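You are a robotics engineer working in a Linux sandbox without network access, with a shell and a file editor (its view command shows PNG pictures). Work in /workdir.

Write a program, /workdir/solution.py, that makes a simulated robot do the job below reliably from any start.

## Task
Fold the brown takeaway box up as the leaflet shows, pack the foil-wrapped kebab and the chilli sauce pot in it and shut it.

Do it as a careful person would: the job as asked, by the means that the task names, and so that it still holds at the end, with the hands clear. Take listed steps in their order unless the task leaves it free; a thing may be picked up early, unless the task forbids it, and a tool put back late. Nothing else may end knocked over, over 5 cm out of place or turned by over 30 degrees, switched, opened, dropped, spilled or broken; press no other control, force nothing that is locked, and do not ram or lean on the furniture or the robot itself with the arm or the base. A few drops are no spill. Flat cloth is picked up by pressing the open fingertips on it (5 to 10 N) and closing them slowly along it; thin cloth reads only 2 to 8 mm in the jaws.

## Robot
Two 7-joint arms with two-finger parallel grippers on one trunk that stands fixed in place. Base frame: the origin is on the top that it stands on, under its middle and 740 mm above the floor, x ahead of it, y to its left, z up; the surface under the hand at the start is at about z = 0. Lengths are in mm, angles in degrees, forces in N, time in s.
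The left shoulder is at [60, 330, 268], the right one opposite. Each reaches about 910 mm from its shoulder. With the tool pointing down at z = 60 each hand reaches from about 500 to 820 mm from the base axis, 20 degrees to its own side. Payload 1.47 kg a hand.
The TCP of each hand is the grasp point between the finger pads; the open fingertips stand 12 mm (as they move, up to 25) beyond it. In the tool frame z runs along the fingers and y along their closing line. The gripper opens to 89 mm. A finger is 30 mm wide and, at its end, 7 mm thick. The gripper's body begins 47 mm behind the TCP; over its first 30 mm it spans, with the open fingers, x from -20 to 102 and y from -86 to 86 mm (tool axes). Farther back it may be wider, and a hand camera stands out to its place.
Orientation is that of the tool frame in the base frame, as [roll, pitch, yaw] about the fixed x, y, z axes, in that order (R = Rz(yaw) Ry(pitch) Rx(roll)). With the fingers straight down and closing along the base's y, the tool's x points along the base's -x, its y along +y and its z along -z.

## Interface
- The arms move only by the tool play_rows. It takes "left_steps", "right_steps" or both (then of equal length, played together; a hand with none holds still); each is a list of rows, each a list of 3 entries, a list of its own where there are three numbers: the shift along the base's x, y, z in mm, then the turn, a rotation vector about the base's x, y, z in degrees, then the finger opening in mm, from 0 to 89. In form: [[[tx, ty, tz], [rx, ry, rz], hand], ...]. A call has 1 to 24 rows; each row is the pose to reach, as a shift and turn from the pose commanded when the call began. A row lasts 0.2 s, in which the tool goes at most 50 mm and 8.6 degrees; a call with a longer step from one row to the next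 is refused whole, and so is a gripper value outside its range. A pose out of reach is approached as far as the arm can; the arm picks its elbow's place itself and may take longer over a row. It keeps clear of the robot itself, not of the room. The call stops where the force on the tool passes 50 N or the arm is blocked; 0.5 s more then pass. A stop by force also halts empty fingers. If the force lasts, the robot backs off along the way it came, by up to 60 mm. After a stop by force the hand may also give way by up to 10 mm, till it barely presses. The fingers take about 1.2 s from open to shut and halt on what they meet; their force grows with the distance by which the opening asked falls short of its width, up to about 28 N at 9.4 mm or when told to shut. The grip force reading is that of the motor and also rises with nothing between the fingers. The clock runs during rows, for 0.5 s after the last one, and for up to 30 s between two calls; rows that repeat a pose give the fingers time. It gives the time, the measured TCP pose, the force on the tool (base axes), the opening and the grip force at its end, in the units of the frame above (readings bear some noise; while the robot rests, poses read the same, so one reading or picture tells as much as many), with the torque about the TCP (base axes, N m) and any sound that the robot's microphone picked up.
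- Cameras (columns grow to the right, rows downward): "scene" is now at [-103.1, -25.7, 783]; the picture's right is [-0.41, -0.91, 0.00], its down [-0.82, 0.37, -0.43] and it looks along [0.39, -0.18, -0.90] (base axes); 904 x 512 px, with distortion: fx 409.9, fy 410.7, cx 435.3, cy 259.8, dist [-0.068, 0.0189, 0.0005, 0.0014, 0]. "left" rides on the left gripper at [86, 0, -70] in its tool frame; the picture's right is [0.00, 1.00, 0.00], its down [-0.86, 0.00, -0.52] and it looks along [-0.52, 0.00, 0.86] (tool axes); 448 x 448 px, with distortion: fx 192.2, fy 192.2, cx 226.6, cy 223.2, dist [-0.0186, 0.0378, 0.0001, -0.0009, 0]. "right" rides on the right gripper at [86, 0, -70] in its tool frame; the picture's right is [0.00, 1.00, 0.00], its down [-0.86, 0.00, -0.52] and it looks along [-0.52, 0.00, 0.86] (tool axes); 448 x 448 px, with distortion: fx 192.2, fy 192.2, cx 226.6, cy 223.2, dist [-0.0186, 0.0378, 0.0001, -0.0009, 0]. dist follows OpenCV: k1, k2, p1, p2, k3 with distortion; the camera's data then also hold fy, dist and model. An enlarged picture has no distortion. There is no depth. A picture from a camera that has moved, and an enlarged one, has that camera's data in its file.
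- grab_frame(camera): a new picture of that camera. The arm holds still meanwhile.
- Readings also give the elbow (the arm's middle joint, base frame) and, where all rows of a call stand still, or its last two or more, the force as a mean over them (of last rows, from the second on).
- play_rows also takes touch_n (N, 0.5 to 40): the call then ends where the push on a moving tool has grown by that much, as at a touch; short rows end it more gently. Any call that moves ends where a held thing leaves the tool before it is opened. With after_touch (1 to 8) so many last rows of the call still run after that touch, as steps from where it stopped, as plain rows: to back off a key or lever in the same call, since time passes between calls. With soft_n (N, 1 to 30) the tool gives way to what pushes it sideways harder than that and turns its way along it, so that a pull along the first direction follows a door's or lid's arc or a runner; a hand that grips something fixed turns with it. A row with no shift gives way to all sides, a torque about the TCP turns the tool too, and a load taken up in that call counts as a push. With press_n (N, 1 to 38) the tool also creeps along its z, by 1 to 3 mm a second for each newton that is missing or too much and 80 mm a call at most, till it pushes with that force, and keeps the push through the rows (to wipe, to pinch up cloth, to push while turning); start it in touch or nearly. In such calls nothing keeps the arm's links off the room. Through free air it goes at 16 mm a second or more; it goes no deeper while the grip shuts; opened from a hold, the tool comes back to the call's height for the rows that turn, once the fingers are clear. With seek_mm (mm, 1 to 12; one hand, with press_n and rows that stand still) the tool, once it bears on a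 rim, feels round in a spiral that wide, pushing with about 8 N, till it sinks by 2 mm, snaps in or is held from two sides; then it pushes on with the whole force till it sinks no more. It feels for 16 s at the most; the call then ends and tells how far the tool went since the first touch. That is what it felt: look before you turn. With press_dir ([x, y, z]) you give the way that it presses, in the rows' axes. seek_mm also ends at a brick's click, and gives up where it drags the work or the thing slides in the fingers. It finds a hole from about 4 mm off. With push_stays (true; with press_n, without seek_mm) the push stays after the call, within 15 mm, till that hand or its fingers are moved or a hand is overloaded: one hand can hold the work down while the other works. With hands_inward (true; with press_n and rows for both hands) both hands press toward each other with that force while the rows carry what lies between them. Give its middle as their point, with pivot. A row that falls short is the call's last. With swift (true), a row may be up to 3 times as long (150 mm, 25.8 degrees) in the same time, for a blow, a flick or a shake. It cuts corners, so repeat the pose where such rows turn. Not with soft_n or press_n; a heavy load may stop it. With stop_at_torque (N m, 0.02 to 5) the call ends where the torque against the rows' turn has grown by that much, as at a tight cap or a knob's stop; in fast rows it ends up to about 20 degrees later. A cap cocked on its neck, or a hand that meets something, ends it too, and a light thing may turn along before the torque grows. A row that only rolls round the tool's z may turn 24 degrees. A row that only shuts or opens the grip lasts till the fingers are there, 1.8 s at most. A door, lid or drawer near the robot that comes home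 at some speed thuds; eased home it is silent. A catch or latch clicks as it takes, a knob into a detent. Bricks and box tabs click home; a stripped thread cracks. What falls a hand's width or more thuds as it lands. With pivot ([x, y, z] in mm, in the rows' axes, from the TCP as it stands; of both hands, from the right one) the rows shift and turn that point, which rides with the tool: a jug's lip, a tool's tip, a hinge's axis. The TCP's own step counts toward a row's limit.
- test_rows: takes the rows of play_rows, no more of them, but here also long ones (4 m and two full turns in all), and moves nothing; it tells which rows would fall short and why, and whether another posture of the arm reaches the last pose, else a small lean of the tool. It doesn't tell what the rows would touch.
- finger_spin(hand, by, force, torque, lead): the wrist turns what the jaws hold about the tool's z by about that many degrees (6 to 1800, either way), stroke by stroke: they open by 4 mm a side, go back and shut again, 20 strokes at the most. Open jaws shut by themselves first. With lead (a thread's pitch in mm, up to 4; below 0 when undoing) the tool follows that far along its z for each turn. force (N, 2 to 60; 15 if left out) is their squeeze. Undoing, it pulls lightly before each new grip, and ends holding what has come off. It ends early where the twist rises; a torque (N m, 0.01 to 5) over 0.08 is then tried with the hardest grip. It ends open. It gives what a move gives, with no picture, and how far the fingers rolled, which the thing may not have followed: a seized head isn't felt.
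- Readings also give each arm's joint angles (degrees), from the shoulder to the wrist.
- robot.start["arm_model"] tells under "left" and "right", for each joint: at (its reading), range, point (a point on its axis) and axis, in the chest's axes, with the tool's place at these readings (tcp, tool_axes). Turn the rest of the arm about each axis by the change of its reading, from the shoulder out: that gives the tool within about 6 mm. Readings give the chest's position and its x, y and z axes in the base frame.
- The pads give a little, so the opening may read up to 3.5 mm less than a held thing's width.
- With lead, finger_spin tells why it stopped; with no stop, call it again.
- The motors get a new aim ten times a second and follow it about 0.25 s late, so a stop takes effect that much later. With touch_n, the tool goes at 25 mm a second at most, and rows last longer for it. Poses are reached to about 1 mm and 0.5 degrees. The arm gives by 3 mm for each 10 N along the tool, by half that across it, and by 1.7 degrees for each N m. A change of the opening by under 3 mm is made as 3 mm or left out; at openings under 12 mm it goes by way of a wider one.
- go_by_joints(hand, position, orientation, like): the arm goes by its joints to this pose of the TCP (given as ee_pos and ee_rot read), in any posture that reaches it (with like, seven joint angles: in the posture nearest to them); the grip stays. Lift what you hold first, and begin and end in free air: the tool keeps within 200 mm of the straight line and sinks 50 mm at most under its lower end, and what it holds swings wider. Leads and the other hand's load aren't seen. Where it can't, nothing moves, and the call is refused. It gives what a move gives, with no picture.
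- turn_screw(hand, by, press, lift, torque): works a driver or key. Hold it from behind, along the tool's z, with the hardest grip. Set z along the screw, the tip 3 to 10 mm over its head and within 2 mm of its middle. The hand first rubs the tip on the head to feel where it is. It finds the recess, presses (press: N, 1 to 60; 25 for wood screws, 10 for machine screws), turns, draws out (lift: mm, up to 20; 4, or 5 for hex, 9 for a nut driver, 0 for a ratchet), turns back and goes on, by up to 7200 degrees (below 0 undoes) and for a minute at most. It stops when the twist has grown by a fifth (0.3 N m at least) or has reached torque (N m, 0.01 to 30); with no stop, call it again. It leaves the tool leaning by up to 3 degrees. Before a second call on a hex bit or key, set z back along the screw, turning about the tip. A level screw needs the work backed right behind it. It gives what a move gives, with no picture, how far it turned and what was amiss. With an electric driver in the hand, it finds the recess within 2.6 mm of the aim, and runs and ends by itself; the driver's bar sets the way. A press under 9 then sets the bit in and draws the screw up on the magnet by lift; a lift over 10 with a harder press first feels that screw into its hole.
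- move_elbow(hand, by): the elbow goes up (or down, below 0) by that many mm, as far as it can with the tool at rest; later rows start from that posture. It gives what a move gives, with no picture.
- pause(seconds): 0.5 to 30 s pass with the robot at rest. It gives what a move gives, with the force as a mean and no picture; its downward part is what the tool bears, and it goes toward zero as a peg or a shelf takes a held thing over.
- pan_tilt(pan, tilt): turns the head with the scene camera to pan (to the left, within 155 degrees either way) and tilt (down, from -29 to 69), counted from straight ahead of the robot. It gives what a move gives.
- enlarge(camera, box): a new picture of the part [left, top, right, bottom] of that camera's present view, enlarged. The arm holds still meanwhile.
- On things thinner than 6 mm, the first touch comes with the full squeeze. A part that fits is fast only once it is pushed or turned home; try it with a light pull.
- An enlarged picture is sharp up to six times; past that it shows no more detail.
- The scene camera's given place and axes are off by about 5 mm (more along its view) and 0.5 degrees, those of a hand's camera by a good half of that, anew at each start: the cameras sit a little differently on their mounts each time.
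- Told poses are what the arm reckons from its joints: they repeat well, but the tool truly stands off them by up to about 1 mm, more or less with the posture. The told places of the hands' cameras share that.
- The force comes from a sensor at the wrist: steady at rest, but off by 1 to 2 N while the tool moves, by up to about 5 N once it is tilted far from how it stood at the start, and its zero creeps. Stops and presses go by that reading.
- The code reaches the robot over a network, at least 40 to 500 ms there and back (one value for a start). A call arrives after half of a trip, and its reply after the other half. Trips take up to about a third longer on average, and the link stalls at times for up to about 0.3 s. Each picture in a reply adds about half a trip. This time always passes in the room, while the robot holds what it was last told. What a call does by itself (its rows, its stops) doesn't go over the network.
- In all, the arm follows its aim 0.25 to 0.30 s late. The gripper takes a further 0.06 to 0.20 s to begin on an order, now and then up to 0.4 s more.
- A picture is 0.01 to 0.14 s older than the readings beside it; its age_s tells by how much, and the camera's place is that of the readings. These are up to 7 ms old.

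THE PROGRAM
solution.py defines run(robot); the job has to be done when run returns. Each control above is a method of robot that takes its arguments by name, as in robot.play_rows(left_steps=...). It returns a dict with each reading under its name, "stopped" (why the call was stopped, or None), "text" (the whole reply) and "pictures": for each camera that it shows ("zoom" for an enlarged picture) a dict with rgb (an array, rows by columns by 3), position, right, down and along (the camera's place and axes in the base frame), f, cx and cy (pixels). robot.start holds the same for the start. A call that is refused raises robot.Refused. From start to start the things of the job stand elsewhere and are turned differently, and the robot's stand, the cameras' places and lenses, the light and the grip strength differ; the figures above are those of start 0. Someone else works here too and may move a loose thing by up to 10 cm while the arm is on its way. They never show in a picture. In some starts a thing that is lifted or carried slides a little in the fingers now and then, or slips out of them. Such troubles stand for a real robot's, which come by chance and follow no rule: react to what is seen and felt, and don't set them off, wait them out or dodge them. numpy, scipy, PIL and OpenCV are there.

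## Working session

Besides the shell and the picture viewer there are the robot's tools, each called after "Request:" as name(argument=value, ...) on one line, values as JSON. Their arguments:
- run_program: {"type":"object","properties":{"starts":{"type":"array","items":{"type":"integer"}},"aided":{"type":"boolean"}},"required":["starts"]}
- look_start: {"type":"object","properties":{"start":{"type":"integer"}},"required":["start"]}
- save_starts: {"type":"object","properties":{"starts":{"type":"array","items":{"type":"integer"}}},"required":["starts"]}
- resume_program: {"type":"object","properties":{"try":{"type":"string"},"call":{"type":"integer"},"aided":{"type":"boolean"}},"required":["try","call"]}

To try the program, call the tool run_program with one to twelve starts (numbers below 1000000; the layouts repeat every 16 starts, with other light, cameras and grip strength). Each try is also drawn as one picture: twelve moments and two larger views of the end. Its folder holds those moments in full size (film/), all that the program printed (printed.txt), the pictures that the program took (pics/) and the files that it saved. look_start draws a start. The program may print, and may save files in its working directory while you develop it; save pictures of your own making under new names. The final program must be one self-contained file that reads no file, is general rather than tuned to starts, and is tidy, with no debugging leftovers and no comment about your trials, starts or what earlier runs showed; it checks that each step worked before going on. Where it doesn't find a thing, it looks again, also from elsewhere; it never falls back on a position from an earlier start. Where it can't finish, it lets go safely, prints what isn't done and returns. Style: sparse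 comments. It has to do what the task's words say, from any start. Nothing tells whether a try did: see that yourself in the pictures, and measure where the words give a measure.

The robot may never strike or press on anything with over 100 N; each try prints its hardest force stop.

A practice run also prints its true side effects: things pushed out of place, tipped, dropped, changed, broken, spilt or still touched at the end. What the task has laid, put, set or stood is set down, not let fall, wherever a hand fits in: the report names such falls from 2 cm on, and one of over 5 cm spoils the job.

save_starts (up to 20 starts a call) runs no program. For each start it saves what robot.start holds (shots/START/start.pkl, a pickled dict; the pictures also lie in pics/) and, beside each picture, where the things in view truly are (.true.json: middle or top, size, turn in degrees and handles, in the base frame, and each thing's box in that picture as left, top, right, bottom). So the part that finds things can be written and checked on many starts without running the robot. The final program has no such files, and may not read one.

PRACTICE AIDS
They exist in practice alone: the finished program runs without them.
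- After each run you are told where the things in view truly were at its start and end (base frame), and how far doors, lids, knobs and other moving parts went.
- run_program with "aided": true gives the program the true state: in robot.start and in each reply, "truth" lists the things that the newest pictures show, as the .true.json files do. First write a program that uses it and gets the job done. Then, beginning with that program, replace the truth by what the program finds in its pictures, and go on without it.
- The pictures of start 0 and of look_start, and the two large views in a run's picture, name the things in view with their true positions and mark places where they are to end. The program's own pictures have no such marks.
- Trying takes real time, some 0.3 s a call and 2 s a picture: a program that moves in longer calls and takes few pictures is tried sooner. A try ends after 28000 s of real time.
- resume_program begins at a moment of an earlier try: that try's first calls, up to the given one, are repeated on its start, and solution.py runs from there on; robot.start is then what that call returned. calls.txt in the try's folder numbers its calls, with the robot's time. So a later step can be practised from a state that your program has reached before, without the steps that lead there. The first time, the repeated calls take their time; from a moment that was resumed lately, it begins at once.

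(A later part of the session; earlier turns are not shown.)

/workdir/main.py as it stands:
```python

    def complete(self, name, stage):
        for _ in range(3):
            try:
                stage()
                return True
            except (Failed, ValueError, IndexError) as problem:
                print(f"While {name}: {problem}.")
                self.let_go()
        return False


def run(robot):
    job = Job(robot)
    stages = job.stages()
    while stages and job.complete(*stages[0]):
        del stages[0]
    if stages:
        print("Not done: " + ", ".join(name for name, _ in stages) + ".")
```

```bash
cd /workdir && ls && wc -l core.py vision.py steps.py job.py main.py dev.py && cat mk.py
```

```text
__pycache__
bak10
bak11
bulge.py
cam.py
chk.py
cl.py
coll.py
core.py
dev.py
dry.py
ev.sh
gap.py
job.py
kin.py
ld.py
lg.sh
lib0.py
main.py
mk.py
mk.sh
pics
rl.py
rnd.py
run.py
runs
shots
solution.py
start0
steps.py
sub.py
tmp
vision.py
  312 core.py
  359 vision.py
  338 steps.py
  665 job.py
   19 main.py
  142 dev.py
 1835 total
#!/usr/bin/env python3
# mk.py [run=044_start1 begin=5] [end=7] [cheat=1] [dump=1] [verb=1] | final
import sys,pickle,base64,zlib,py_compile
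a=dict(x.split('=') for x in sys.argv[1:] if '=' in x); R=lambda n:open('/workdir/'+n).read()
src=R('core.py')+R('vision.py')+R('steps.py')+R('job.py')
if 'chunk' in a: src=src.replace('min(24, 170 // turn)','min(%s, 170 // turn)'%a['chunk'])
if 'final' in sys.argv: src+=R('main.py')
else:
    state='';first=0
    if 'run' in a:
        first,st=pickle.load(open('/workdir/runs/%s/states.pkl'%a['run'],'rb'))[int(a.get('state',a['begin']))]; state=base64.b64encode(zlib.compress(st)).decode(); print('resume at call',first)
    src+='\nSTOP=%s;TRIES=%s'%(a.get('stop',99999),a.get('tries',3))
    src+='\nBEGIN=%s;END=%s;CHEAT=%s;DUMP=%s;VERB=%s;FIRST=%d;STATE=%r\n'%(a.get('begin',0),a.get('end',99),a.get('cheat',0),a.get('dump',1),a.get('verb',0),first,state)+R('dev.py')
if 'exp' in a:
    src+='\ndef run(robot):\n    j=Dev(robot); b=j.b; o=dict(b.opening),dict(b.aim); j.restore(zlib.decompress(base64.b64decode(STATE))); b.opening,b.aim=o; b.n=%s; j.box=f=b.true_box()\n    b.opening.update({h:0 for h in SIDE if b.width(h)<7})\n    def P(*a): print(*a,*[x for x in b.ang().split() if "ear" not in x],*["%%s %%s f%%s w%%.1f"%%(h[0],np.round(f.local(b.tip(h)),1).tolist(),np.round(b.force(h)@f.R,1).tolist(),b.width(h)) for h in WATCH])\n    try:\n'%a.get('at',0)+''.join('        '+l for l in R(a['exp']).splitlines(True))+"\n    except Exception: print(traceback.format_exc()[-600:])\n    open('log.txt','w').write('\\n'.join(b.log))\n    if SHOTS: pickle.dump(SHOTS,open('shots.pkl','wb'))\nWATCH=%r\n"%[h for h in ('left','right') if h[0] in a.get('watch','lr')]
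open('/workdir/solution.py','w').write(src); py_compile.compile('/workdir/solution.py',doraise=True)
```

```bash
cd /workdir && cat job.py
```

```text
class Eyes:
    def __init__(self, b):
        self.b, self.casts, self.head, self.bias = b, {}, None, np.zeros(3)
        self.mounts = {camera: np.zeros(6) for camera in ("scene", *SIDE)}

    def view(self, camera, shot):
        links = [ball for hand in SIDE for ball in self.b.arms[hand].links(self.b.last[hand + "_joint angles"])]
        shot = dict(shot, position=np.array(shot["position"]) - self.bias)
        view = View(camera, shot, self.mounts[camera], links, self.casts.get(camera))
        self.casts.setdefault(camera, view.cast)
        return view

    def look(self, camera):
        view = self.view(camera, self.b.call("grab_frame", camera=camera)["pictures"][camera])
        if camera == "scene":
            self.head = view
        return view

    def all_round(self):
        return [self.look(camera) for camera in self.mounts]

    def zoom(self, f, folds):
        """The head camera's enlarged view of the box."""
        uv = self.head.project(f.world(np.vstack(list(panels(folds).values()))))
        size = np.array(self.head.card.shape[::-1])
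        box = np.r_[np.clip(uv.min(0) - 35, 0, size - 60), np.clip(uv.max(0) + 35, 60, size)]
        reply = self.b.call("enlarge", camera="scene", box=box.astype(int).tolist())
        return self.view("scene", reply["pictures"]["zoom"])


def blank_distances():
    mask = np.ones((500, 500), np.uint8)
    for corners in panels({}).values():
        cv2.fillPoly(mask, [np.round(corners[:, :2] / 2 + 250).astype(np.int32)], 0)
    return 2 * cv2.distanceTransform(mask, cv2.DIST_L2, 5)


BLANK = blank_distances()
ROBOT = [(np.array([0, 0, z]), 50) for z in (0, 50, 100)] + [(np.array([30, 0, 165]), 45)] + \
        [(np.array([43 - 0.22 * z, 0, z]), 38) for z in range(200, 760, 40)] + \
        [(np.array([60, y, z]), 63 if z < 200 else 80) for y in (-330, 330) for z in range(0, 300, 45)]


def gaps(frames, points):
    """The distance of these points from the flat blank, for each of its poses."""
    return np.array([sample(BLANK, np.clip(f.local(points)[..., :2] / 2 + 250, 0, 499)) for f in frames])


def glide(*stops):
    """Poses of the box from stop to stop, each (x, y, heading)."""
    frames = []
    for a, b in zip(np.array(stops), np.array(stops[1:])):
        n = int(np.max(np.abs(b - a) / [20, 20, 5])) + 1
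        frames += [Frame(*(a + (b - a) * k / n)) for k in range(1, n + 1)]
    return frames


def hull(arm, pose):
    """The arm's joint angles in this pose, and balls that fill its hand and forearm."""
    tip, R, opening, *twist = pose
    length, half = tip_length(opening), opening / 2
    p = tip - R[:, 2] * length
    q = arm.posture(p, R, *twist)
    _, _, joints, axes = arm.forward(q)
    hand = [((0, s * y, z), r) for s in (-1, 1) for y, z, r in
            ((half + 1, length - 8, 14), (half + 2, length - 30, 15), (32 + 0.77 * half, -45, 22))]
    hand += [((0, 0, -80), 48), ((0, 0, -135), 50), ((45, 0, -65), 28), ((80, 0, -65), 28)]
    wrist = [(joints[6], 55)] + [(joints[5] + axes[5] * out, 45) for out in (-32, 32)]
    forearm = [(joints[3] + (joints[5] - joints[3]) * k, 55) for k in (0.5, 0.75, 1)]
    return q, [(p + R @ at, r) for at, r in hand] + wrist + forearm


def trouble(arm, pose, obstacles, cargo=()):
    """Zero for a pose that the arm takes with ease and clear of everything, else more the worse it is."""
    q, balls = hull(arm, pose)
    balls += [(pose[0] + unit(pose[1][:, 0] * [1, 1, 0]) * along, 20) for along in cargo]
    tcp, tool, joints, _ = arm.forward(q)
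    miss = np.linalg.norm(tcp + tool[:, 2] * tip_length(pose[2]) - pose[0])
    obstacles = obstacles + [(arm.shoulder * [1, -1, 1] - EZ * z, 112) for z in (0, 50)]
    (a, ra), (b, rb) = (map(np.array, zip(*group)) for group in (balls, obstacles))
    gap = (np.linalg.norm(a[:, None] - b, axis=2) - ra[:, None] - rb).min()
    elbow_out = abs(joints[2][1]) - abs(arm.shoulder[1]) if q[1] < 0 else 0
    strain = [3 * (q[3] - 175), 45 - q[3], abs(q[6]) - 160, 18 - q[5], 5 * (miss - 1)]
    nearness = [(elbow_out - 55) / 3, 2 * (8 - gap), (30 - gap) / 5]
    return np.clip(strain + nearness, 0, None).sum()


class Load:
    """How a loose thing is gripped: the fingertips' height, their openings and its place across the box."""

    def __init__(self, name, z, spread, narrow, loose, x):
        self.name, self.z, self.spread, self.narrow, self.loose, self.x = name, z, spread, narrow, loose, x
        self.spine = range(-52, 53, 26) if name == "kebab" else [0]
        self.at, self.yaw, self.wide, self.fell, self.regrips = None, 0, spread, False, 0

    def open_for(self, obstacles):
        room = min(np.linalg.norm((at - self.at)[:2]) - radius for at, radius in obstacles if at[2] < 70)
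        self.wide = np.clip(2 * (room - 24), self.loose + 4, self.spread)

    def grips(self):
        """The directions of the camera and the leans towards it that will do."""
        if self.name == "kebab":
            return [(self.yaw + turn, lean) for turn in (0, 180) for lean in (0, 10, -10, 20, -20)]
        return [(yaw, lean) for yaw in range(0, 360, 15) for lean in (10, 15)]

    def lies_well(self, f):
        x, y, _ = f.local(self.at)
        if self.name == "kebab":
            return 7 < x < 32 and abs(y) < 22 and abs(cos(self.yaw - f.heading)) < 0.2
        return x < -18 and abs(y) < 62

    def points(self):
        return np.array([self.at + [cos(self.yaw) * u, sin(self.yaw) * u, 0] for u in self.spine])


def cheapest(options, count=None):
    return sorted(options, key=lambda option: option[0])[:count]


def leaning(yaw, lean):
    return Frame(0, 0, yaw).tool(0, lean)


def skirt(start, end):
    """The corner by which a level move keeps away from the robot's feet."""
    inner, outer = sorted((start, end), key=lambda p: p[0])
    return np.array([outer[0], inner[1] + 0.3 * (outer[1] - inner[1]), start[2]])


class Job:
    def __init__(self, robot):
        self.b = Hands(robot)
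        self.eyes = Eyes(self.b)
        self.box, self.folds = Frame(220, 0, 0), {}
        self.kebab, self.pot = Load("kebab", 12, 70, 37, 48, 17), Load("chilli sauce pot", 9, 64, 43.5, 60, -33)
        self.others, self.holds = {}, {}

    def stages(self):
        return [("finding the things", self.survey),
                ("lifting the front wall", self.raise_front),
                ("turning the blank round", self.turn_blank),
                ("creasing the front wall", self.fold_front),
                ("raising the back wall", self.fold_back),
                ("folding the first ears in", lambda: self.fold_ears(self.far)),
                ("folding the other ears in", lambda: self.fold_ears(self.near)),
                ("locking the first side wall", lambda: self.lock_side(self.near)),
                ("locking the other side wall", lambda: self.lock_side(self.far)),
                ("packing the kebab", lambda: self.pack(self.kebab)),
                ("packing the chilli sauce", lambda: self.pack(self.pot)),
                ("folding the lid's first wing", lambda: self.fold_wing(self.far)),
                ("folding the lid's other wing", lambda: self.fold_wing(self.near)),
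                ("folding the tuck flap", self.fold_tuck),
                ("shutting the lid", self.shut)]

    def let_go(self):
        b, carrier, self.holds = self.b, self.holds.get("load"), {}
        for aside in (0, 40, 90):
            try:
                for hand in SIDE:
                    b.sync(hand)
                if carrier and b.grips(carrier):
                    b.touch(carrier, -EZ * (b.tip(carrier)[2] - 8), 3, 3)
                return withdraw(b, aside)
            except Failed as problem:
                print(f"While letting go: {problem}.")

    def survey(self):
        b, eyes = self.b, self.eyes
        b.call("pan_tilt", pan=0, tilt=64)
        for hand in sorted(SIDE, key=lambda h: -abs(b.pose(h)[0][1])):
            rest(b, hand)
        head = eyes.look("scene")
        first, _ = fit([head], search(head, {}, self.box, range(-180, 180, 4)), {})
        views = [eyes.zoom(first, {}), *map(eyes.look, SIDE)]
        b.play({hand: [(np.array([310, y * 250, 270]), down(y * 90))] for hand, y in SIDE.items()})
        b.call("pause", seconds=0.5)
        views += map(eyes.look, SIDE)
        b.play({hand: [(np.array([360, y * 345, 300]), down(0))] for hand, y in SIDE.items()})
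        last, share = fit([eyes.look("scene")], first, {})
        if share < 0.5 or not last.near(first, 3, 1.5):
            raise Failed("the flat box was not found, or it was moved meanwhile")
        self.box, _ = fit(views, first, {}, calibrate=True)
        self.edge = table_edge(eyes.head)
        if self.edge is None or abs(self.box.heading) > 80:
            raise Failed("the box cannot be worked on where it lies")
        self.plans = [Plan(view, 0, self.edge) for view in [eyes.head] + views]
        self.find([eyes.head] + views, [self.kebab, self.pot])

    def locate(self, *hands):
        """Finds the box anew, with the head's camera and those of these hands. Gives their views."""
        eyes, guess = self.eyes, self.box
        for span, enough in ((0, 0.65), (40, 0.6), (88, 0.55)):
            if span:
                head, headings = eyes.look("scene"), self.box.heading + np.arange(-span, span, 4)
                guess, _ = fit([head], search(head, self.folds, self.box, headings), self.folds)
            views = [eyes.zoom(guess, self.folds), *map(eyes.look, hands)]
            box, share = fit(views, guess, self.folds)
            if share > enough and box.near(guess, 12, 6):
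                self.box = box
                return views
        raise Failed("the box was lost from sight")

    def confirm(self, views, problem, *faults):
        """Fails if one of these faulty folds matches the views clearly better, and takes it as the box's state."""
        options = [self.folds] + [{**self.folds, **fault} for fault in faults]
        scores = likeness(views, self.box, options)
        if scores.max() > scores[0] + 150:
            self.folds = options[np.argmax(scores)]
            raise Failed(problem)

    def spot(self, views, loads):
        """Notes where these views show the loose things. Gives the loads that they don't show."""
        pots = {}
        for view in views:
            for colour, at in find_pots(view, self.edge):
                pots.setdefault(colour, []).append(at)
        pots = {colour: np.median(seen, axis=0) for colour, seen in pots.items()}
        self.others.update({colour: at for colour, at in pots.items()
                            if colour != "red" and np.linalg.norm(at - self.others.get(colour, at)) < 120})
        missing = [load for load in loads if not self.in_box(views[0], load)]
        if self.pot in missing and "red" in pots:
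            self.pot.at = pots["red"]
            missing.remove(self.pot)
        if self.kebab in missing:
            score, at, yaw = max((find_kebab(view, self.edge) for view in views), key=lambda found: found[0])
            if score > 0.55:
                self.kebab.at, self.kebab.yaw = at, yaw
                missing.remove(self.kebab)
        return missing

    def in_box(self, view, load):
        """Notes the load's place if this view shows it in the box."""
        found = self.folds.get("back") == 90 and find_in_box(view, self.box, load is self.kebab)
        if found:
            load.at, load.yaw = found
        return bool(found)

    def find(self, views, loads):
        b, eyes = self.b, self.eyes
        loads = self.spot(views, loads)
        for hand, y in SIDE.items():
            for tip, yaw in (((430, 150, 320), 0), ((380, 330, 290), -50)):
                if loads:
                    b.swing(hand, np.multiply(tip, [1, y, 1]), down(yaw * y))
                    b.call("pause", seconds=0.5)
                    loads = self.spot([eyes.look(hand), eyes.look("scene")], loads)
            rest(b, hand)
        if loads:
            raise Failed(f"the {loads[0].name} was not found")

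    def pots(self):
        return np.array([self.pot.at, *self.others.values()])

    def crowding(self, frames):
        """How much the flat blank in these poses comes too near the pots."""
        return np.clip(POT_RADIUS + 16 - gaps(frames, self.pots()), 0, None).max(1).sum()

    def plan(self):
        """Chooses the way of the half turn and the places at which the box is worked on."""
        start, x = (*self.box.origin[:2], self.box.heading), min(295, self.edge - 40)
        ys, options = range(-150, 151, 10), []
        for near, s in SIDE.items():
            goal = min(ys, key=lambda y: 10 * self.crowding([Frame(x, y, 180)]) + abs(y - s * 15))
            for y in ys:
                for early in (0, 30, 60):
                    frames = glide(start, (x - 35, y, start[2] - s * early), (x - 35, y, -s * 135), (x, goal, -s * 180))
                    cost = 10 * self.crowding(frames) + abs(y - goal) + early / 30 + 100 * (s * start[1] < 0)
                    options.append((cost, near, frames))
        _, self.near, self.turn = cheapest(options)[0]
        self.far = OTHER[self.near]
        self.sites = {hand: self.site(s) for hand, s in SIDE.items()}
        self.home = Frame(min(300, self.edge - 50), self.turn[-1].origin[1] / 3, 180)

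    def site(self, s):
        """The box's pose for work on its end on this side, with that side wall over the table's edge."""
        x, best = self.edge - 40, -s * max(30, 260 - 0.6 * self.edge)
        y = min(range(-150, 151, 5), key=lambda y: 10 * self.crowding(glide((x, y, 165), (x, y, 195))) + abs(y - best))
        return Frame(x, y, 180 - s * 15)

    def swept(self):
        return self.turn + list(self.sites.values())

    def obstacles(self, load):
        balls = ROBOT + [(at + EZ * 12, 25) for at in self.others.values()]
        balls += [(at + EZ * 12, 24) for other in (self.kebab, self.pot) if other is not load for at in other.points()]
        for corners in panels(self.folds).values():
            balls += [(at, 3) for a, b in zip(corners, np.roll(corners, 1, 0))
                      for at in self.box.world(np.linspace(a, b, int(np.linalg.norm(b - a) / 15) + 1)) if at[2] > 20]
        return balls

    def approach(self, load, onward):
        """Brings a hand over the thing, set for the least troublesome grip. Gives the hand and the poses onward."""
        b, obstacles, options = self.b, self.obstacles(load), []
        load.open_for(obstacles)
        for hand, arm in b.arms.items():
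            for yaw, lean in load.grips():
                R = leaning(yaw, lean)
                cost = abs(lean) / 5 + abs(wrap(yaw - arm.outward(load.at))) / 60
                cost += max(0, -SIDE[hand] * load.at[1]) / 10
                cost += sum(trouble(arm, (load.at + EZ * z, R, load.wide), obstacles) for z in (load.z, 100))
                options += [(cost, hand, R, way) for way in onward(hand, yaw, lean)]
        carries = []
        for cost, hand, R, way in cheapest(options, 60):
< truncated lines 306-348 >
... return np.array([max(at[0], 260), np.clip(at[1], SIDE[hand] * 330 - 560, SIDE[hand] * 330 + 560), 300])

    def retire(self, hand):
        tip = self.b.pose(hand)[0]
        if SIDE[hand] * tip[1] < 200:
            self.b.move(hand, (self.aloft(hand, tip),))
        rest(self.b, hand)
        rest(self.b, OTHER[hand])

    def skim(self, load, hand, start, path, obstacles):
        """The path with the thing kept level, and just off the table wherever nothing stands near."""
        tilt, poses = down(split(start[1])[1]).T @ start[1], []
        things = np.array([at for at, _ in obstacles if at[2] < 70])
        for p, R, opening in self.b.between(hand, start, path):
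            R = down(split(R)[1])
            room = min(np.linalg.norm((things - p - R[:, 0] * along)[:, :2], axis=1).min() for along in load.spine)
            if p[2] < load.z + 41:
                p[2] = load.z + np.interp(room, (75, 110), (40, 10))
            poses.append((p, R @ tilt, opening))
        return poses

    def bring(self, load, onward):
        """Carries a thing and sets it down, or takes it back if something is in its way there."""
        b = self.b
        hand, way = self.pick(load, onward)
        self.holds["load"], load.fell, (start, R, _) = hand, False, b.pose(hand)
        way = [(start, R), (start + EZ * 40, R), *way]
        try:
            for _, *path, (end, R) in (way, way[::-1]):
                b.move(hand, *self.skim(load, hand, b.pose(hand), path, self.obstacles(load)), loaded=True)
                if not b.grips(hand):
                    raise Slipped
                if not b.move(hand, (end + EZ * 10, R), step=4, touch_n=4, loaded=True):
                    break
            b.touch(hand, -EZ * 12, 2.5, 1)
            b.move(hand, (None, None, load.loose), (None,), (None,))
            load.at, load.yaw = end * [1, 1, 0], split(R)[1]
        except Slipped:
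            print(f"The {load.name} slipped from the fingers.")
            load.fell = True
        del self.holds["load"]
        b.shift(hand, EZ * max(0, 100 - b.pose(hand)[0][2]))
        self.retire(hand)
        if load.fell:
            self.find(self.eyes.all_round(), [load])

    def make_room(self):
        """Moves the kebab if it lies where the blank will sweep."""
        kebab = self.kebab
        for _ in range(4):
            views = [self.eyes.look("scene"), *self.locate(*SIDE)]
            self.spot(views, [self.pot])
            self.find(views, [kebab])
            self.plan()
            if gaps(self.swept(), kebab.points()).min() > 28:
                return
            spot, axis = self.parking()

            def onward(hand, yaw, lean):
                start, end = kebab.at + EZ * 52, spot + EZ * 52
                return [[(skirt(start, end), leaning(yaw, lean)), (end, R), (spot + EZ * kebab.z, R)]
                        for R in (leaning(axis, lean), leaning(axis + 180, lean))]

            self.bring(kebab, onward)
        raise Failed("the kebab is still in the way")

    def parking(self):
        """The nearest bare place, and the kebab's direction there, that the blank spares and a hand can reach."""
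        kebab, points = self.kebab, self.plans[0].points
        table = np.max([plan.pale | plan.card for plan in self.plans], axis=0)
        from_pots = np.linalg.norm(points[:, :, None] - self.pots(), axis=3).min(2)
        cramped, options = np.minimum(gaps(self.swept(), points).min(0), from_pots - 40) < 44, []
        for yaw in range(0, 180, 30):
            fits = mean_over(table, patch(yaw, -76, 76, -26, 26)) > 0.97
            fits &= mean_over(cramped, patch(yaw, -52, 52, -2, 2)) < 0.005
            brink = 1 - mean_over(table, patch(yaw, -88, 88, -45, 45))
            options += [(np.linalg.norm(at - kebab.at) + abs(wrap(2 * (yaw - kebab.yaw))) / 20 + 500 * risk, at, yaw)
                        for at, risk in zip(points[fits], brink[fits]) if at[0] > 200]
        for _, at, yaw in cheapest(options):
            arm = self.b.arms["left" if at[1] > 0 else "right"]
            grips = [(at + EZ * kebab.z, leaning(camera, 0), kebab.spread) for camera in (yaw, yaw + 180)]
            if min(trouble(arm, pose, ROBOT) for pose in grips) < 5:
                return at, yaw
        raise Failed("there is no room on the table")

    def pin_base(self):
        """Holds the blank down, clear of the other arm. Gives that point, and where to lift the front wall."""
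        b, f, hand, s, options = self.b, self.box, self.far, SIDE[self.near], []
        for x, shift, turn, twist in product((-28, -46), (0, 30, 60, 90), (0, 15), (25, 0, -25)):
            pin = (f.at(x, -s * shift, 0), leaning(f.heading + 180 + s * turn, 3), 85, twist)
            cost = shift / 15 + turn / 4 - twist / 12 + trouble(b.arms[hand], (pin[0] + EZ * 130, *pin[1:]), ROBOT)
            holder = [(at, radius + 15) for at, radius in hull(b.arms[hand], pin)[1][10:]]
            y = s * 25 if shift == 0 else -s * max(25, shift - 25)
            for u, z in ((135, 0), (115, 45)):
                cost += trouble(b.arms[self.near], (f.at(u, y, z), f.tool(0), 0), holder)
            options.append((cost, pin, y))
        for _, (point, *tool), y in cheapest(options):
            if b.line_up(hand, (point + EZ * 160, *tool), (point,)):
                hold(b, hand, point, 18)
                self.holds["base"] = hand
                return point, y
        raise Failed("the blank is out of reach")

    def raise_front(self):
        if self.folds.get("front", 0) > 45:
            return
        self.make_room()
        b, f, near, s = self.b, self.box, self.near, SIDE[self.near]
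        pinned, y = self.pin_base()
        b.swing(near, f.at(147, y, 130), f.tool(0, -1), 0)
        self.locate(near)
        if not self.box.near(f, 8, 3):
            raise Failed("the blank was moved")
        self.folds["front"] = 20
        scoop_front(b, self.box, near, lift_front(b, self.box, near, y))
        self.holds, self.folds["front"] = {"front": near}, 70
        b.leave(self.far, EZ * 15)
        b.move(self.far, (pinned + f.R @ [0, -s * 30, 70],))
        b.swing(self.far, f.at(75, -s * 170, 130), b.pose(self.far)[1])
        rest(b, self.far)

    def carry(self, frames):
        """Slides the box through these poses by its front wall."""
        b, hand = self.b, self.holds["front"]
        tip, R, _ = b.pose(hand)
        local, tool = self.box.local(tip), self.box.R.T @ R
        try:
            b.move(hand, *[(f.at(*local), f.R @ tool) for f in frames], step=15, turn=5, loaded=True)
        finally:
            tip, R, _ = b.pose(hand)
            self.box = Frame(*(tip - R @ tool.T @ local)[:2], bearing(R @ tool[0]))
        self.locate(OTHER[hand])

    def turn_blank(self):
        b, hand, goal = self.b, self.near, self.turn[-1]
        self.locate(self.far)
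        if not self.holds:
            hinge = np.array([HALF_X, SIDE[hand] * 35, 0])
            tip, R, opening = wall_pad(self.box, SIDE[hand], hinge, 80, 22, 20, 55)
            b.swing(hand, tip + EZ * 100, R, opening)
            scoop_front(b, self.box, hand, hinge)
            self.holds["front"] = hand
            self.locate(self.far)
        start = self.box
        self.carry(self.turn[np.argmin([abs(wrap(f.heading - start.heading)) + np.linalg.norm(f.origin - start.origin)
                                        for f in self.turn]):])
        if not self.box.near(goal, 20, 5):
            raise Failed("the blank did not follow the hand")
        if cos(goal.heading - start.heading) < -0.5 and self.box.near(goal, 10, 1):
            # A half turn shows the offset that the cameras share twice over.
            spread = np.eye(2) - (goal.R @ start.R.T)[:2, :2]
            self.eyes.bias[:2] += np.linalg.solve(spread, (self.box.origin - goal.origin)[:2])

    def pin_flap(self):
        if "flap" not in self.holds:
            self.locate(self.far)
            hold_flap(self.b, self.box, self.far)
            self.holds["flap"] = self.far

    def fold_front(self):
        self.pin_flap()
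        crease_front(self.b, self.box, self.near)
        self.holds, self.folds["front"] = {"flap": self.far}, 85

    def fold_back(self):
        self.pin_flap()
        if self.folds.get("back", 0) < 60:
            raise_back(self.b, self.box, self.near)
            self.folds["back"] = 45
            crease_back(self.b, self.box, self.near)
            self.folds["back"] = 82
            rest(self.b, self.near)
        self.confirm(self.locate(self.near), "the back wall did not stay up", {"back": 0}, {"back": 45})

    def place(self, hand, site):
        """Takes the box to a site by its front wall, and keeps hold of it."""
        b, other = self.b, OTHER[hand]
        if not self.holds:
            self.locate(*SIDE)
        if self.holds.get("front") != hand:
            take_front(b, self.box, hand)
            if "front" in self.holds:
                drop_front(b, self.box, other)
            if "flap" in self.holds:
                release(b, other, self.box.at(-10, self.box.side(other) * 215, 110))
            self.holds, self.folds["front"] = {"front": hand}, 90
        elif self.box.near(site, 6, 2.5):
            return
        rest(b, other)
        for _ in range(3):
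            self.carry([site])
            if self.box.near(site, 6, 2.5):
                return
        raise Failed("the box did not follow the hand")

    def fold_ears(self, hand):
        self.place(OTHER[hand], self.sites[hand])
        ears = [(name, self.box.side(hand)) for name in ("front ear", "back ear")]
        bend_ears(self.b, self.box, hand)
        self.folds.update(dict.fromkeys(ears, 90))
        rest(self.b, hand)
        faults = [{ear: angle} for ear in ears for angle in (-12, 40)]
        self.confirm(self.locate(hand), "an ear did not stay folded", *faults)

    def lock_side(self, hand):
        b, t = self.b, self.box.side(hand)
        side, inner = ("side", t), ("inner", t)
        locked, sprung = {side: 90, inner: 90, "back": 90}, {side: 41, inner: 50, "back": self.folds["back"]}
        self.place(OTHER[hand], self.sites[hand])
        if self.folds["back"] < 90:
            right_back(b, self.box, hand)
        self.folds[side], b.clicks = 20, 0
        (regain_side if self.folds.get(inner) else raise_side)(b, self.box, hand)
        self.folds.update(sprung)
        if not roll_side(b, self.box, hand):
            raise Failed("the inner wall did not roll over")
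        for x in (10, 35, -10):
            press_side(b, self.box, hand, x, 10)
            if b.clicks > 1:
                break
        b.move(hand, (self.box.at(20, t * 200, 150),))
        rest(b, hand)
        self.folds.update(locked if b.clicks > 1 else sprung)
        views = self.locate(hand)
        self.folds.update(locked)
        self.confirm(views, "the side wall sprang back", sprung)

    def settle(self, site):
        """Leaves the box at this site, with both hands free. Gives views of it."""
        if not self.holds:
            views = self.locate(*SIDE)
            if self.box.near(site, 20, 8):
                return views
        hand = self.holds.get("front", self.near)
        self.place(hand, site)
        drop_front(self.b, self.box, hand)
        self.holds = {}
        rest(self.b, hand)
        return self.locate(*SIDE)

    def pack(self, load):
        def onward(hand, yaw, lean):
            f, low, high = self.box, load.z + 40, load.z + 83
            t, (x, y, _) = f.side(hand), f.local(load.at)
            last = 0 if load is self.pot else -t * 90
            first = leaning(yaw, lean)
            R, middle, turned = (leaning(f.heading + camera, lean) for camera in (last, last * 2 / 3 - t * 30, -t * 80))
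            gate, corner, ways = f.at(-10, t * 265, low), f.at(130, np.sign(y) * 140, low), []
            if np.hypot(x, y) < 240:
                ways.append([(f.at(x, y, high), first), (f.at(45, np.clip(y, -60, 60), high), R)])
            if t * y > 150:
                ways.append([(skirt(load.at + EZ * low, gate), first), (gate, first), (gate, turned),
                             *[(f.at(5, t * 200, z), turned) for z in (low, high)], (f.at(30, t * 130, high), middle)])
            elif abs(x) > HALF_X or abs(y) > HALF_Y:
                ways.append([(corner, first), (corner, R), (corner + EZ * (high - low), R)])
            return [way + [(f.at(load.x, 0, high), R), (f.at(load.x, 0, load.z + CARD), R)] for way in ways]

        site = self.home
        for _ in range(8):
            inside = self.in_box(self.settle(site)[0], load)
            if inside and (load.lies_well(self.box) and not load.fell or load.regrips > 1):
                return
            load.regrips += inside
            x, y, _ = self.box.local(load.at)
            if not inside and abs(x) < 110 and HALF_Y < abs(y) < 180:
                # No hand fits in between the thing and the lid's wing.
                site = Frame(*self.box.at(0, y - np.sign(y) * 205, 0)[:2], 180)
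            else:
                self.bring(load, onward)
        raise Failed(f"the {load.name} is not in the box")

    def fold_wing(self, hand):
        b, wing = self.b, ("wing", self.box.side(hand))
        if not self.holds:
            self.settle(self.home)
        take_tuck(b, self.box, OTHER[hand])
        if self.holds:
            drop_tuck(b, self.box, hand)
        self.holds = {"tuck": OTHER[hand]}
        bend_wing(b, self.box, hand)
        self.folds[wing] = 93
        rest(b, hand)
        self.confirm(self.locate(hand), "the wing did not stay folded", {wing: 0}, {wing: 50})

    def pin_rim(self):
        if "tuck" in self.holds:
            hand = self.holds.pop("tuck")
            drop_tuck(self.b, self.box, hand)
            rest(self.b, hand)
        if "rim" not in self.holds:
            self.settle(self.home)
            pin_box(self.b, self.box, self.near)
            self.holds["rim"] = self.near
            self.locate(self.far)

    def fold_tuck(self):
        b, hand = self.b, self.far
        self.pin_rim()
        if not self.folds.get("tuck"):
            take_tuck(b, self.box, hand, -90)
            crease_tuck(b, self.box, hand)
            self.folds.update(lid=-8, tuck=52)
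            drop_tuck(b, self.box, hand)
            rest(b, hand)
        self.confirm(self.locate(hand), "the tuck flap did not stay folded", {"tuck": 0})

    def shut(self):
        b, near = self.b, self.near
        self.pin_rim()
        self.folds.update(lid=50, tuck=43)
        height = shut_lid(b, self.box, self.far)
        rest(b, self.far)
        release(b, self.holds.pop("rim"), self.box.at(5, self.box.side(near) * 170, 130))
        views = self.locate(*SIDE)
        self.folds.update(lid=90, tuck=90)
        self.confirm(views, "the lid sprang open", {"lid": 50, "tuck": 43}, {"lid": 70, "tuck": 60})
        if not 53 < height < 63:
            raise Failed("the lid did not go right down")
```

```bash
cd /workdir && sed -n 304,350p job.py; grep -n "def find_in_box" -A45 vision.py; cat main.py
```

```text
        carries = []
        for cost, hand, R, way in cheapest(options, 60):
            poses = self.skim(load, hand, (load.at + EZ * (load.z + 40), R, load.narrow), way, obstacles)
            cost += 2 * max(trouble(b.arms[hand], pose, obstacles, load.spine) for pose in poses[::-2]) + len(poses) / 8
            carries.append((cost, hand, R, way, poses[::-(1 + len(poses) // 18)][::-1]))
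        for _, hand, R, way, poses in cheapest(carries, 20):
            rest(b, OTHER[hand], 170 * (SIDE[hand] * load.at[1] < 0))
            descent = [(load.at + EZ * z,) for z in (100, load.z)]
            if b.line_up(hand, (self.aloft(hand, load.at), R, load.wide), *descent, *poses):
                b.move(hand, descent[0])
                return hand, way
        raise Failed(f"the {load.name} is out of reach")

    def pick(self, load, onward):
        b = self.b
        for _ in range(5):
            hand, way = self.approach(load, onward)
            at, yaw = load.at, load.yaw
            b.call("pause", seconds=0.5)
            lost = self.spot([self.eyes.look(hand)], [load])
            turn = wrap(2 * (load.yaw - yaw)) / 2 if load is self.kebab else 0
            if not lost and np.linalg.norm(load.at - at) < 20 and abs(turn) < 15:
                if self.close_on(hand, load, rot(EZ, turn) @ b.pose(hand)[1]):
                    return hand, way
                lost = True
            self.retire(hand)
            if lost:
                self.find(self.eyes.all_round(), [load])
        raise Failed(f"the {load.name} could not be picked up")

    def close_on(self, hand, load, R):
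        b, at = self.b, load.at + EZ * load.z
        b.move(hand, (load.at + EZ * 60, R), (load.at + EZ * 42,))
        if not b.move(hand, (at,), step=4, touch_n=4):
            for opening in np.arange(load.narrow, 23, -3.5):
                b.move(hand, (at, None, min(opening + 7, b.opening[hand])), (at, None, opening), *[(None,)] * 3, step=5)
                if b.grips(hand):
                    return True
            b.move(hand, (None, None, load.wide), (None,), (None,))
        b.move(hand, (load.at + EZ * 100,))
        return False

    def aloft(self, hand, at):
        """A point near this one, but above the lid, clear of the trunk and well within reach."""
        return np.array([max(at[0], 260), np.clip(at[1], SIDE[hand] * 330 - 560, SIDE[hand] * 330 + 560), 300])

    def retire(self, hand):
329:def find_in_box(view, f, foil):
330-    """The middle and direction of the foil, or else of the red pot, if it shows within the box's rim."""
331-    points = f.world(grid(-62 + 6 * foil, 57, -92, 93, 2, 24))
332-    uv = view.project(points)
333-    red, green, _ = np.moveaxis(sample(view.rgb, uv), -1, 0)
334-    mask = np.uint8((sample(view.card, uv) < 0.6) & view.shows(points) if foil else red > 1.8 * green + 0.03)
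335-    mask = cv2.morphologyEx(mask if foil else cv2.morphologyEx(mask, cv2.MORPH_CLOSE, disc(3)), cv2.MORPH_OPEN, disc(3))
336-    points = points[mask > 0] * [1, 1, 0]
337-    if (450 < len(points) < 1700) if foil else (200 < len(points) < 800):
338-        return points.mean(0), bearing(np.linalg.eigh(np.cov(points[:, :2].T))[1][:, 1])
339-
340-
341-def find_pots(view, edge):
342-    """The sauce pots in view: (colour, middle)."""
343-    plan, pots = Plan(view, POT_HEIGHT - 1, edge), []
344-    for colour, mask in (("red", plan.red), ("green", plan.green)):
345-        count, labels = cv2.connectedComponents(cv2.morphologyEx(mask.astype(np.uint8), cv2.MORPH_CLOSE, disc(3)))
346-        for blob in (labels == i for i in range(1, count)):
347-            rim = (cv2.dilate(blob.astype(np.uint8), disc(5)) > 0) & ~blob
348-            stands_free = plan.seen[rim].mean() > 0.85 and (plan.pale | plan.card)[rim].mean() > 0.4
349-            if stands_free and 800 < blob.sum() * Plan.STEP ** 2 < 3600:
350-                points = plan.points[blob] * [1, 1, 0]
351-                away = Frame(0, 0, bearing(points.mean(0) - view.place()[0]))
352-                low, high = np.percentile(away.local(points), (1, 99), axis=0)
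353-                pots.append((colour, away.at(high[0] - POT_RADIUS + 2.5, (low[1] + high[1]) / 2, 0)))
354-    cells = np.stack(np.indices(plan.seen.shape)[::-1], -1)
355-    ways = np.array([(cos(a), sin(a)) for a in range(0, 360, 15)]) / Plan.STEP
356-    lid, around = plan.light * plan.pale - ~plan.pale, plan.light * plan.seen
357-    steps = [sample(lid, cells + 19 * way) - sample(around, cells + 27 * way) for way in ways]
358-    score, middle = plan.peak(np.sort(steps, axis=0)[1:5].mean(0))
359-    return pots + [("white", middle)] * int(score > 0.08)

    def complete(self, name, stage):
        for _ in range(3):
            try:
                stage()
                return True
            except (Failed, ValueError, IndexError) as problem:
                print(f"While {name}: {problem}.")
                self.let_go()
        return False


def run(robot):
    job = Job(robot)
    stages = job.stages()
    while stages and job.complete(*stages[0]):
        del stages[0]
    if stages:
        print("Not done: " + ", ".join(name for name, _ in stages) + ".")
```

```bash
cd /workdir && cat tmp/x.py; sed -n 1,142p dev.py | grep -n "def go\|def put\|def where" -A14 | head -70
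```

```text
k=j.kebab; j.stage=9; j.settle(j.home)
fk=find_kebab
def logged(v,e):
    r=fk(v,e); SC.append('%s%.2f'%(v.camera[0],r[0])); return r
globals()['find_kebab']=logged; globals()['SC']=[]
t=j.box.side('right')
for name,loc,axis,drop in (('front',(112,t*20),90,0),('askew',(10,0),60,0),('rim',(22,t*85),90,62)):
    f=j.box; SAY('---',name); k.regrips=0; k.fell=False
    try: put(j,k,f.at(*loc,0),f.heading+axis,100,drop)
    except Failed as e: SAY('put failed',e,where(j)); j.let_go()
    k.fell=drop>0
    ok=go(j,9,10)
    if not ok: break
121:def go(j,first,last):
122-    b=j.b
123-    for i,(name,fn) in enumerate(j.stages()):
124-        if not first<=i<last: continue
125-        j.stage=i
126-        for attempt in range(3):
127-            try: fn(); break
128-            except Failed as e:
129-                SAY('!! %d #%d'%(i,b.n),e,'@',traceback.extract_tb(e.__traceback__)[-1].name,b.ang()); j.let_go()
130-        else: SAY('GAVE UP'); return False
131-        SAY('== %d #%d t%.0f'%(i,b.n,b.last['time_s']),where(j))
132-    return True
133:def where(j):
134-    f=j.b.true_box(); return 'box %.0f %.0f %.0f '%(*f.origin[:2],f.heading)+' '.join('%s%s y%.0f t%s'%(n[0],np.round(f.local(t['centre'])).astype(int).tolist(),wrap(t['yaw']-f.heading),t['tilt']) for n,t in j.b.truth.items() if n.startswith(('foil','chilli')))
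135:def put(j,load,spot,axis,high=95,drop=0):
136-    """sets a load down at a spot (or drops it there), and makes the job forget it"""
137-    b=j.b; spot=np.array([*spot[:2],0.])
138-    def onward(hand,yaw,lean):
139-        a,e=load.at+EZ*high,spot+EZ*high
140-        return [[(a,leaning(yaw,lean)),(e,R),(spot+EZ*(load.z+drop+2),R)] for R in(leaning(axis,lean),leaning(axis+180,lean))]
141-    hand,way=j.pick(load,onward); b.move(hand,*way); b.move(hand,(None,None,load.loose),(None,),(None,)); b.shift(hand,EZ*max(0,110-b.pose(hand)[0][2])); j.retire(hand)
142-    j.find(j.eyes.all_round(),[load]); SAY('put #%d'%b.n,where(j))
```

```bash
cd /workdir && cat sub.py && grep -n "^class Hands" -A175 core.py | sed -n 1,185p
```

```text
def sub(fn,a,b,n=1):
    fn='/workdir/'+fn; s=open(fn).read(); assert s.count(a)>=1,(fn,a); assert n==0 or s.count(a)==n,(fn,a,s.count(a)); open(fn,'w').write(s.replace(a,b))
125:class Hands:
126-    """Moves the hands through poses (point between the fingertips, rotation, opening)."""
127-
128-    def __init__(self, robot):
129-        self.robot, self.last = robot, robot.start
130-        chest = np.array(robot.start["chest position"])
131-        self.arms = {h: Arm(robot.start["arm_model"][h], chest) for h in SIDE}
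132-        self.opening = {h: float(np.clip(round(self.last[h + "_grip_width"]), 0, 89)) for h in SIDE}
133-        self.aim = {h: self.measured(h) for h in SIDE}
134-        self.clicks = 0
135-
136-    def call(self, name, **args):
137-        try:
138-            reply = getattr(self.robot, name)(**args)
139-        except self.robot.Refused as refusal:
140-            raise Unreachable(f"{name} was refused: {refusal}")
141-        if "left_ee_pos" in reply:
142-            self.last = reply
143-        self.clicks += sum(line.count("click") for line in reply["text"].splitlines() if line.startswith("heard"))
144-        return reply
145-
146-    def measured(self, hand):
147-        R = Rotation.from_euler("xyz", self.last[hand + "_ee_rot"], degrees=True).as_matrix()
148-        return np.array(self.last[hand + "_ee_pos"], float), R
149-
150-    def sync(self, hand):
151-        self.aim[hand] = self.measured(hand)
152-
153-    def force(self, hand):
154-        return np.array(self.last[hand + "_contact_force"], float)
155-
156-    def width(self, hand):
157-        return self.last[hand + "_grip_width"]
158-
159-    def grips(self, hand):
160-        return self.opening[hand] < 60 and self.width(hand) > self.opening[hand] + (0.8 if self.opening[hand] else 0.3)
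161-
162-    def tip(self, hand):
163-        p, R = self.measured(hand)
164-        return p + R[:, 2] * tip_length(self.opening[hand])
165-
166-    def pose(self, hand):
167-        p, R = self.aim[hand]
168-        return p + R[:, 2] * tip_length(self.opening[hand]), R, self.opening[hand]
169-
170-    def _turn(self, hand, start, end):
171-        """Lean and camera direction at the start, and their change by the way that the wrist can go."""
172-        (lean0, yaw0), (lean1, yaw1) = split(start[1]), split(end[1])
173-        out0, out1 = (self.arms[hand].outward(pose[0]) for pose in (start, end))
174-        by = wrap(yaw1 - out1) - wrap(yaw0 - out0) + wrap(out1 - out0)
175-        if abs(by) > 330:
176-            by = wrap(by)
177-        return np.r_[lean0[:2], yaw0], np.r_[(lean1 - lean0)[:2], by]
178-
179-    def _rows(self, paths, step, turn, start=None):
180-        now = {h: start or self.pose(h) for h in paths}
181-        rows = {h: [] for h in paths}
182-        for i in range(max(map(len, paths.values()))):
183-            goal = {}
184-            for h, path in paths.items():
185-                given = (*path[min(i, len(path) - 1)], None, None)
186-                goal[h] = [old if new is None else new for old, new in zip(now[h], given)]
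187-            shift = {h: np.asarray(goal[h][0], float) - now[h][0] for h in paths}
188-            turns = {h: self._turn(h, now[h], goal[h]) for h in paths}
189-            n = max(1, *(int(np.ceil(max(np.linalg.norm(shift[h]) / step,
190-                                         (np.hypot(*turns[h][1][:2]) + abs(turns[h][1][2])) / turn) - 1e-3))
191-                         for h in paths))
192-            for h in paths:
193-                for k in np.arange(1, n + 1) / n:
194-                    a, b, yaw = turns[h][0] + k * turns[h][1]
195-                    R = Rotation.from_rotvec(np.radians([a, b, 0])).as_matrix() @ down(yaw)
196-                    opening = now[h][2] + k * (goal[h][2] - now[h][2])
197-                    rows[h].append((now[h][0] + k * shift[h] - R[:, 2] * tip_length(opening), R, opening))
198-                now[h] = (now[h][0] + shift[h], goal[h][1], goal[h][2])
199-        return rows
200-
201-    def between(self, hand, start, path):
202-        """The poses that a hand would pass through."""
203-        rows = self._rows({hand: path}, 22, 7, start)[hand]
204-        return [(p + R[:, 2] * tip_length(opening), R, opening) for p, R, opening in rows]
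205-
206-    def play(self, paths, step=30.0, turn=8.0, loaded=False, **options):
207-        """Plays the paths together. True if a touch that was asked for ended them."""
208-        rows = self._rows(paths, step, turn)
209-        while count := len(next(iter(rows.values()))):
210-            size = int(np.ceil(count / np.ceil(count / min(24, 170 // turn))))
211-            steps = {h + "_steps": [[(p - self.aim[h][0]).tolist(), rotvec(R @ self.aim[h][1].T).tolist(), float(g)]
212-                                    for p, R, g in rows[h][:size]] for h in rows}
213-            reply = self.call("play_rows", **steps, **options)
214-            stopped, short = reply["stopped"] or "", "out of reach" in reply["text"]
215-            for h in rows:
216-                *self.aim[h], self.opening[h] = rows[h][size - 1]
217-                if stopped or short or "press_n" in options:
218-                    self.sync(h)
219-            if "as was asked" in stopped:
220-                return True
221-            if "held thing left" in stopped and loaded:
222-                raise Slipped("it slipped from the fingers")
223-            if "held thing left" in stopped and not short:
224-                size = int(np.argmin([sum(np.linalg.norm(rows[h][i][0] - self.aim[h][0]) +
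225-                                          5 * np.linalg.norm(rotvec(rows[h][i][1] @ self.aim[h][1].T)) for h in rows)
226-                                      for i in range(size)]))
227-            elif short:
228-                raise Unreachable("a pose was out of reach")
229-            elif stopped:
230-                raise Failed("the arm " + stopped)
231-            rows = {h: rows[h][size:] for h in rows}
232-        return False
233-
234-    def move(self, hand, *path, **options):
235-        return self.play({hand: path}, **options)
236-
237-    def shift(self, hand, by, **options):
238-        return self.move(hand, (self.pose(hand)[0] + by,), **options)
239-
240-    def grip(self, hand, opening):
241-        p, R = self.aim[hand]
242-        self.move(hand, (p + R[:, 2] * tip_length(opening), None, opening))
243-
244-    def swing(self, hand, tip, R, opening=None, twist=30):
245-        """Goes through free air by the joints, keeping the elbow in: a wall may stand close by."""
246-        if opening not in (None, self.opening[hand]):
247-            self.grip(hand, opening)
248-        arm, now = self.arms[hand], self.last[hand + "_joint angles"]
249-        p = np.asarray(tip, float) - R[:, 2] * tip_length(self.opening[hand])
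250-        tucked, wanted = arm.posture(p, R), arm.posture(p, R, twist)
251-        bulges = arm.bulge(now, wanted) > max(148, arm.bulge(now, tucked))
252-        for q in (tucked, wanted) if bulges else (wanted,):
253-            reply = self.call("go_by_joints", hand=hand, position=p.tolist(), like=q.tolist(),
254-                              orientation=Rotation.from_matrix(R).as_euler("xyz", degrees=True).tolist())
255-            self.sync(hand)
256-            if reply["stopped"]:
257-                raise Failed("the arm " + reply["stopped"])
258-
259-    def line_up(self, hand, first, *path):
260-        """Swings to the first pose, and tells whether the arm could follow the path from there."""
261-        try:
262-            self.swing(hand, *first)
263-        except Unreachable:
264-            return False
265-        (start, tool), turn, steps = self.aim[hand], np.zeros(3), []
266-        for p, R, opening in self._rows({hand: path}, 400, 70)[hand]:
267-            short = rotvec(R @ tool.T)
268-            long = short * (1 - 360 / max(1e-9, np.linalg.norm(short)))
269-            turn = min(short, long, key=lambda option: np.linalg.norm(option - turn))
270-            steps.append([(p - start).tolist(), turn.tolist(), float(opening)])
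271-        return "every row is in reach" in self.call("test_rows", **{hand + "_steps": steps[:24]})["text"]
272-
273-    def press(self, hand, newtons, direction=-EZ, stays=False, **extra):
274-        if stays:
275-            extra["push_stays"] = True
276-        self.move(hand, *[(None,)] * 4, press_n=newtons, press_dir=unit(direction).tolist(), **extra)
277-
278-    def touch(self, hand, by, newtons=1.5, step=1.5):
279-        return self.shift(hand, by, touch_n=newtons, step=step)
280-
281-    def leave(self, hand, by):
282-        """Backs out of a contact, after which the aim and the reading agree again."""
283-        self.shift(hand, by, step=10)
284-        self.sync(hand)
285-
286-
287-class Frame:
288-    """The box's frame: x towards its front wall, y along its length."""
289-
290-    def __init__(self, x, y, heading):
291-        self.origin, self.heading, self.R = np.array([x, y, 0.0]), heading, rot(EZ, heading)
292-
293-    def at(self, x, y, z):
294-        return self.origin + self.R @ np.array([x, y, z], float)
295-
296-    def world(self, points):
297-        return self.origin + np.asarray(points) @ self.R.T
298-
299-    def local(self, point):
300-        return (np.asarray(point) - self.origin) @ self.R
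```

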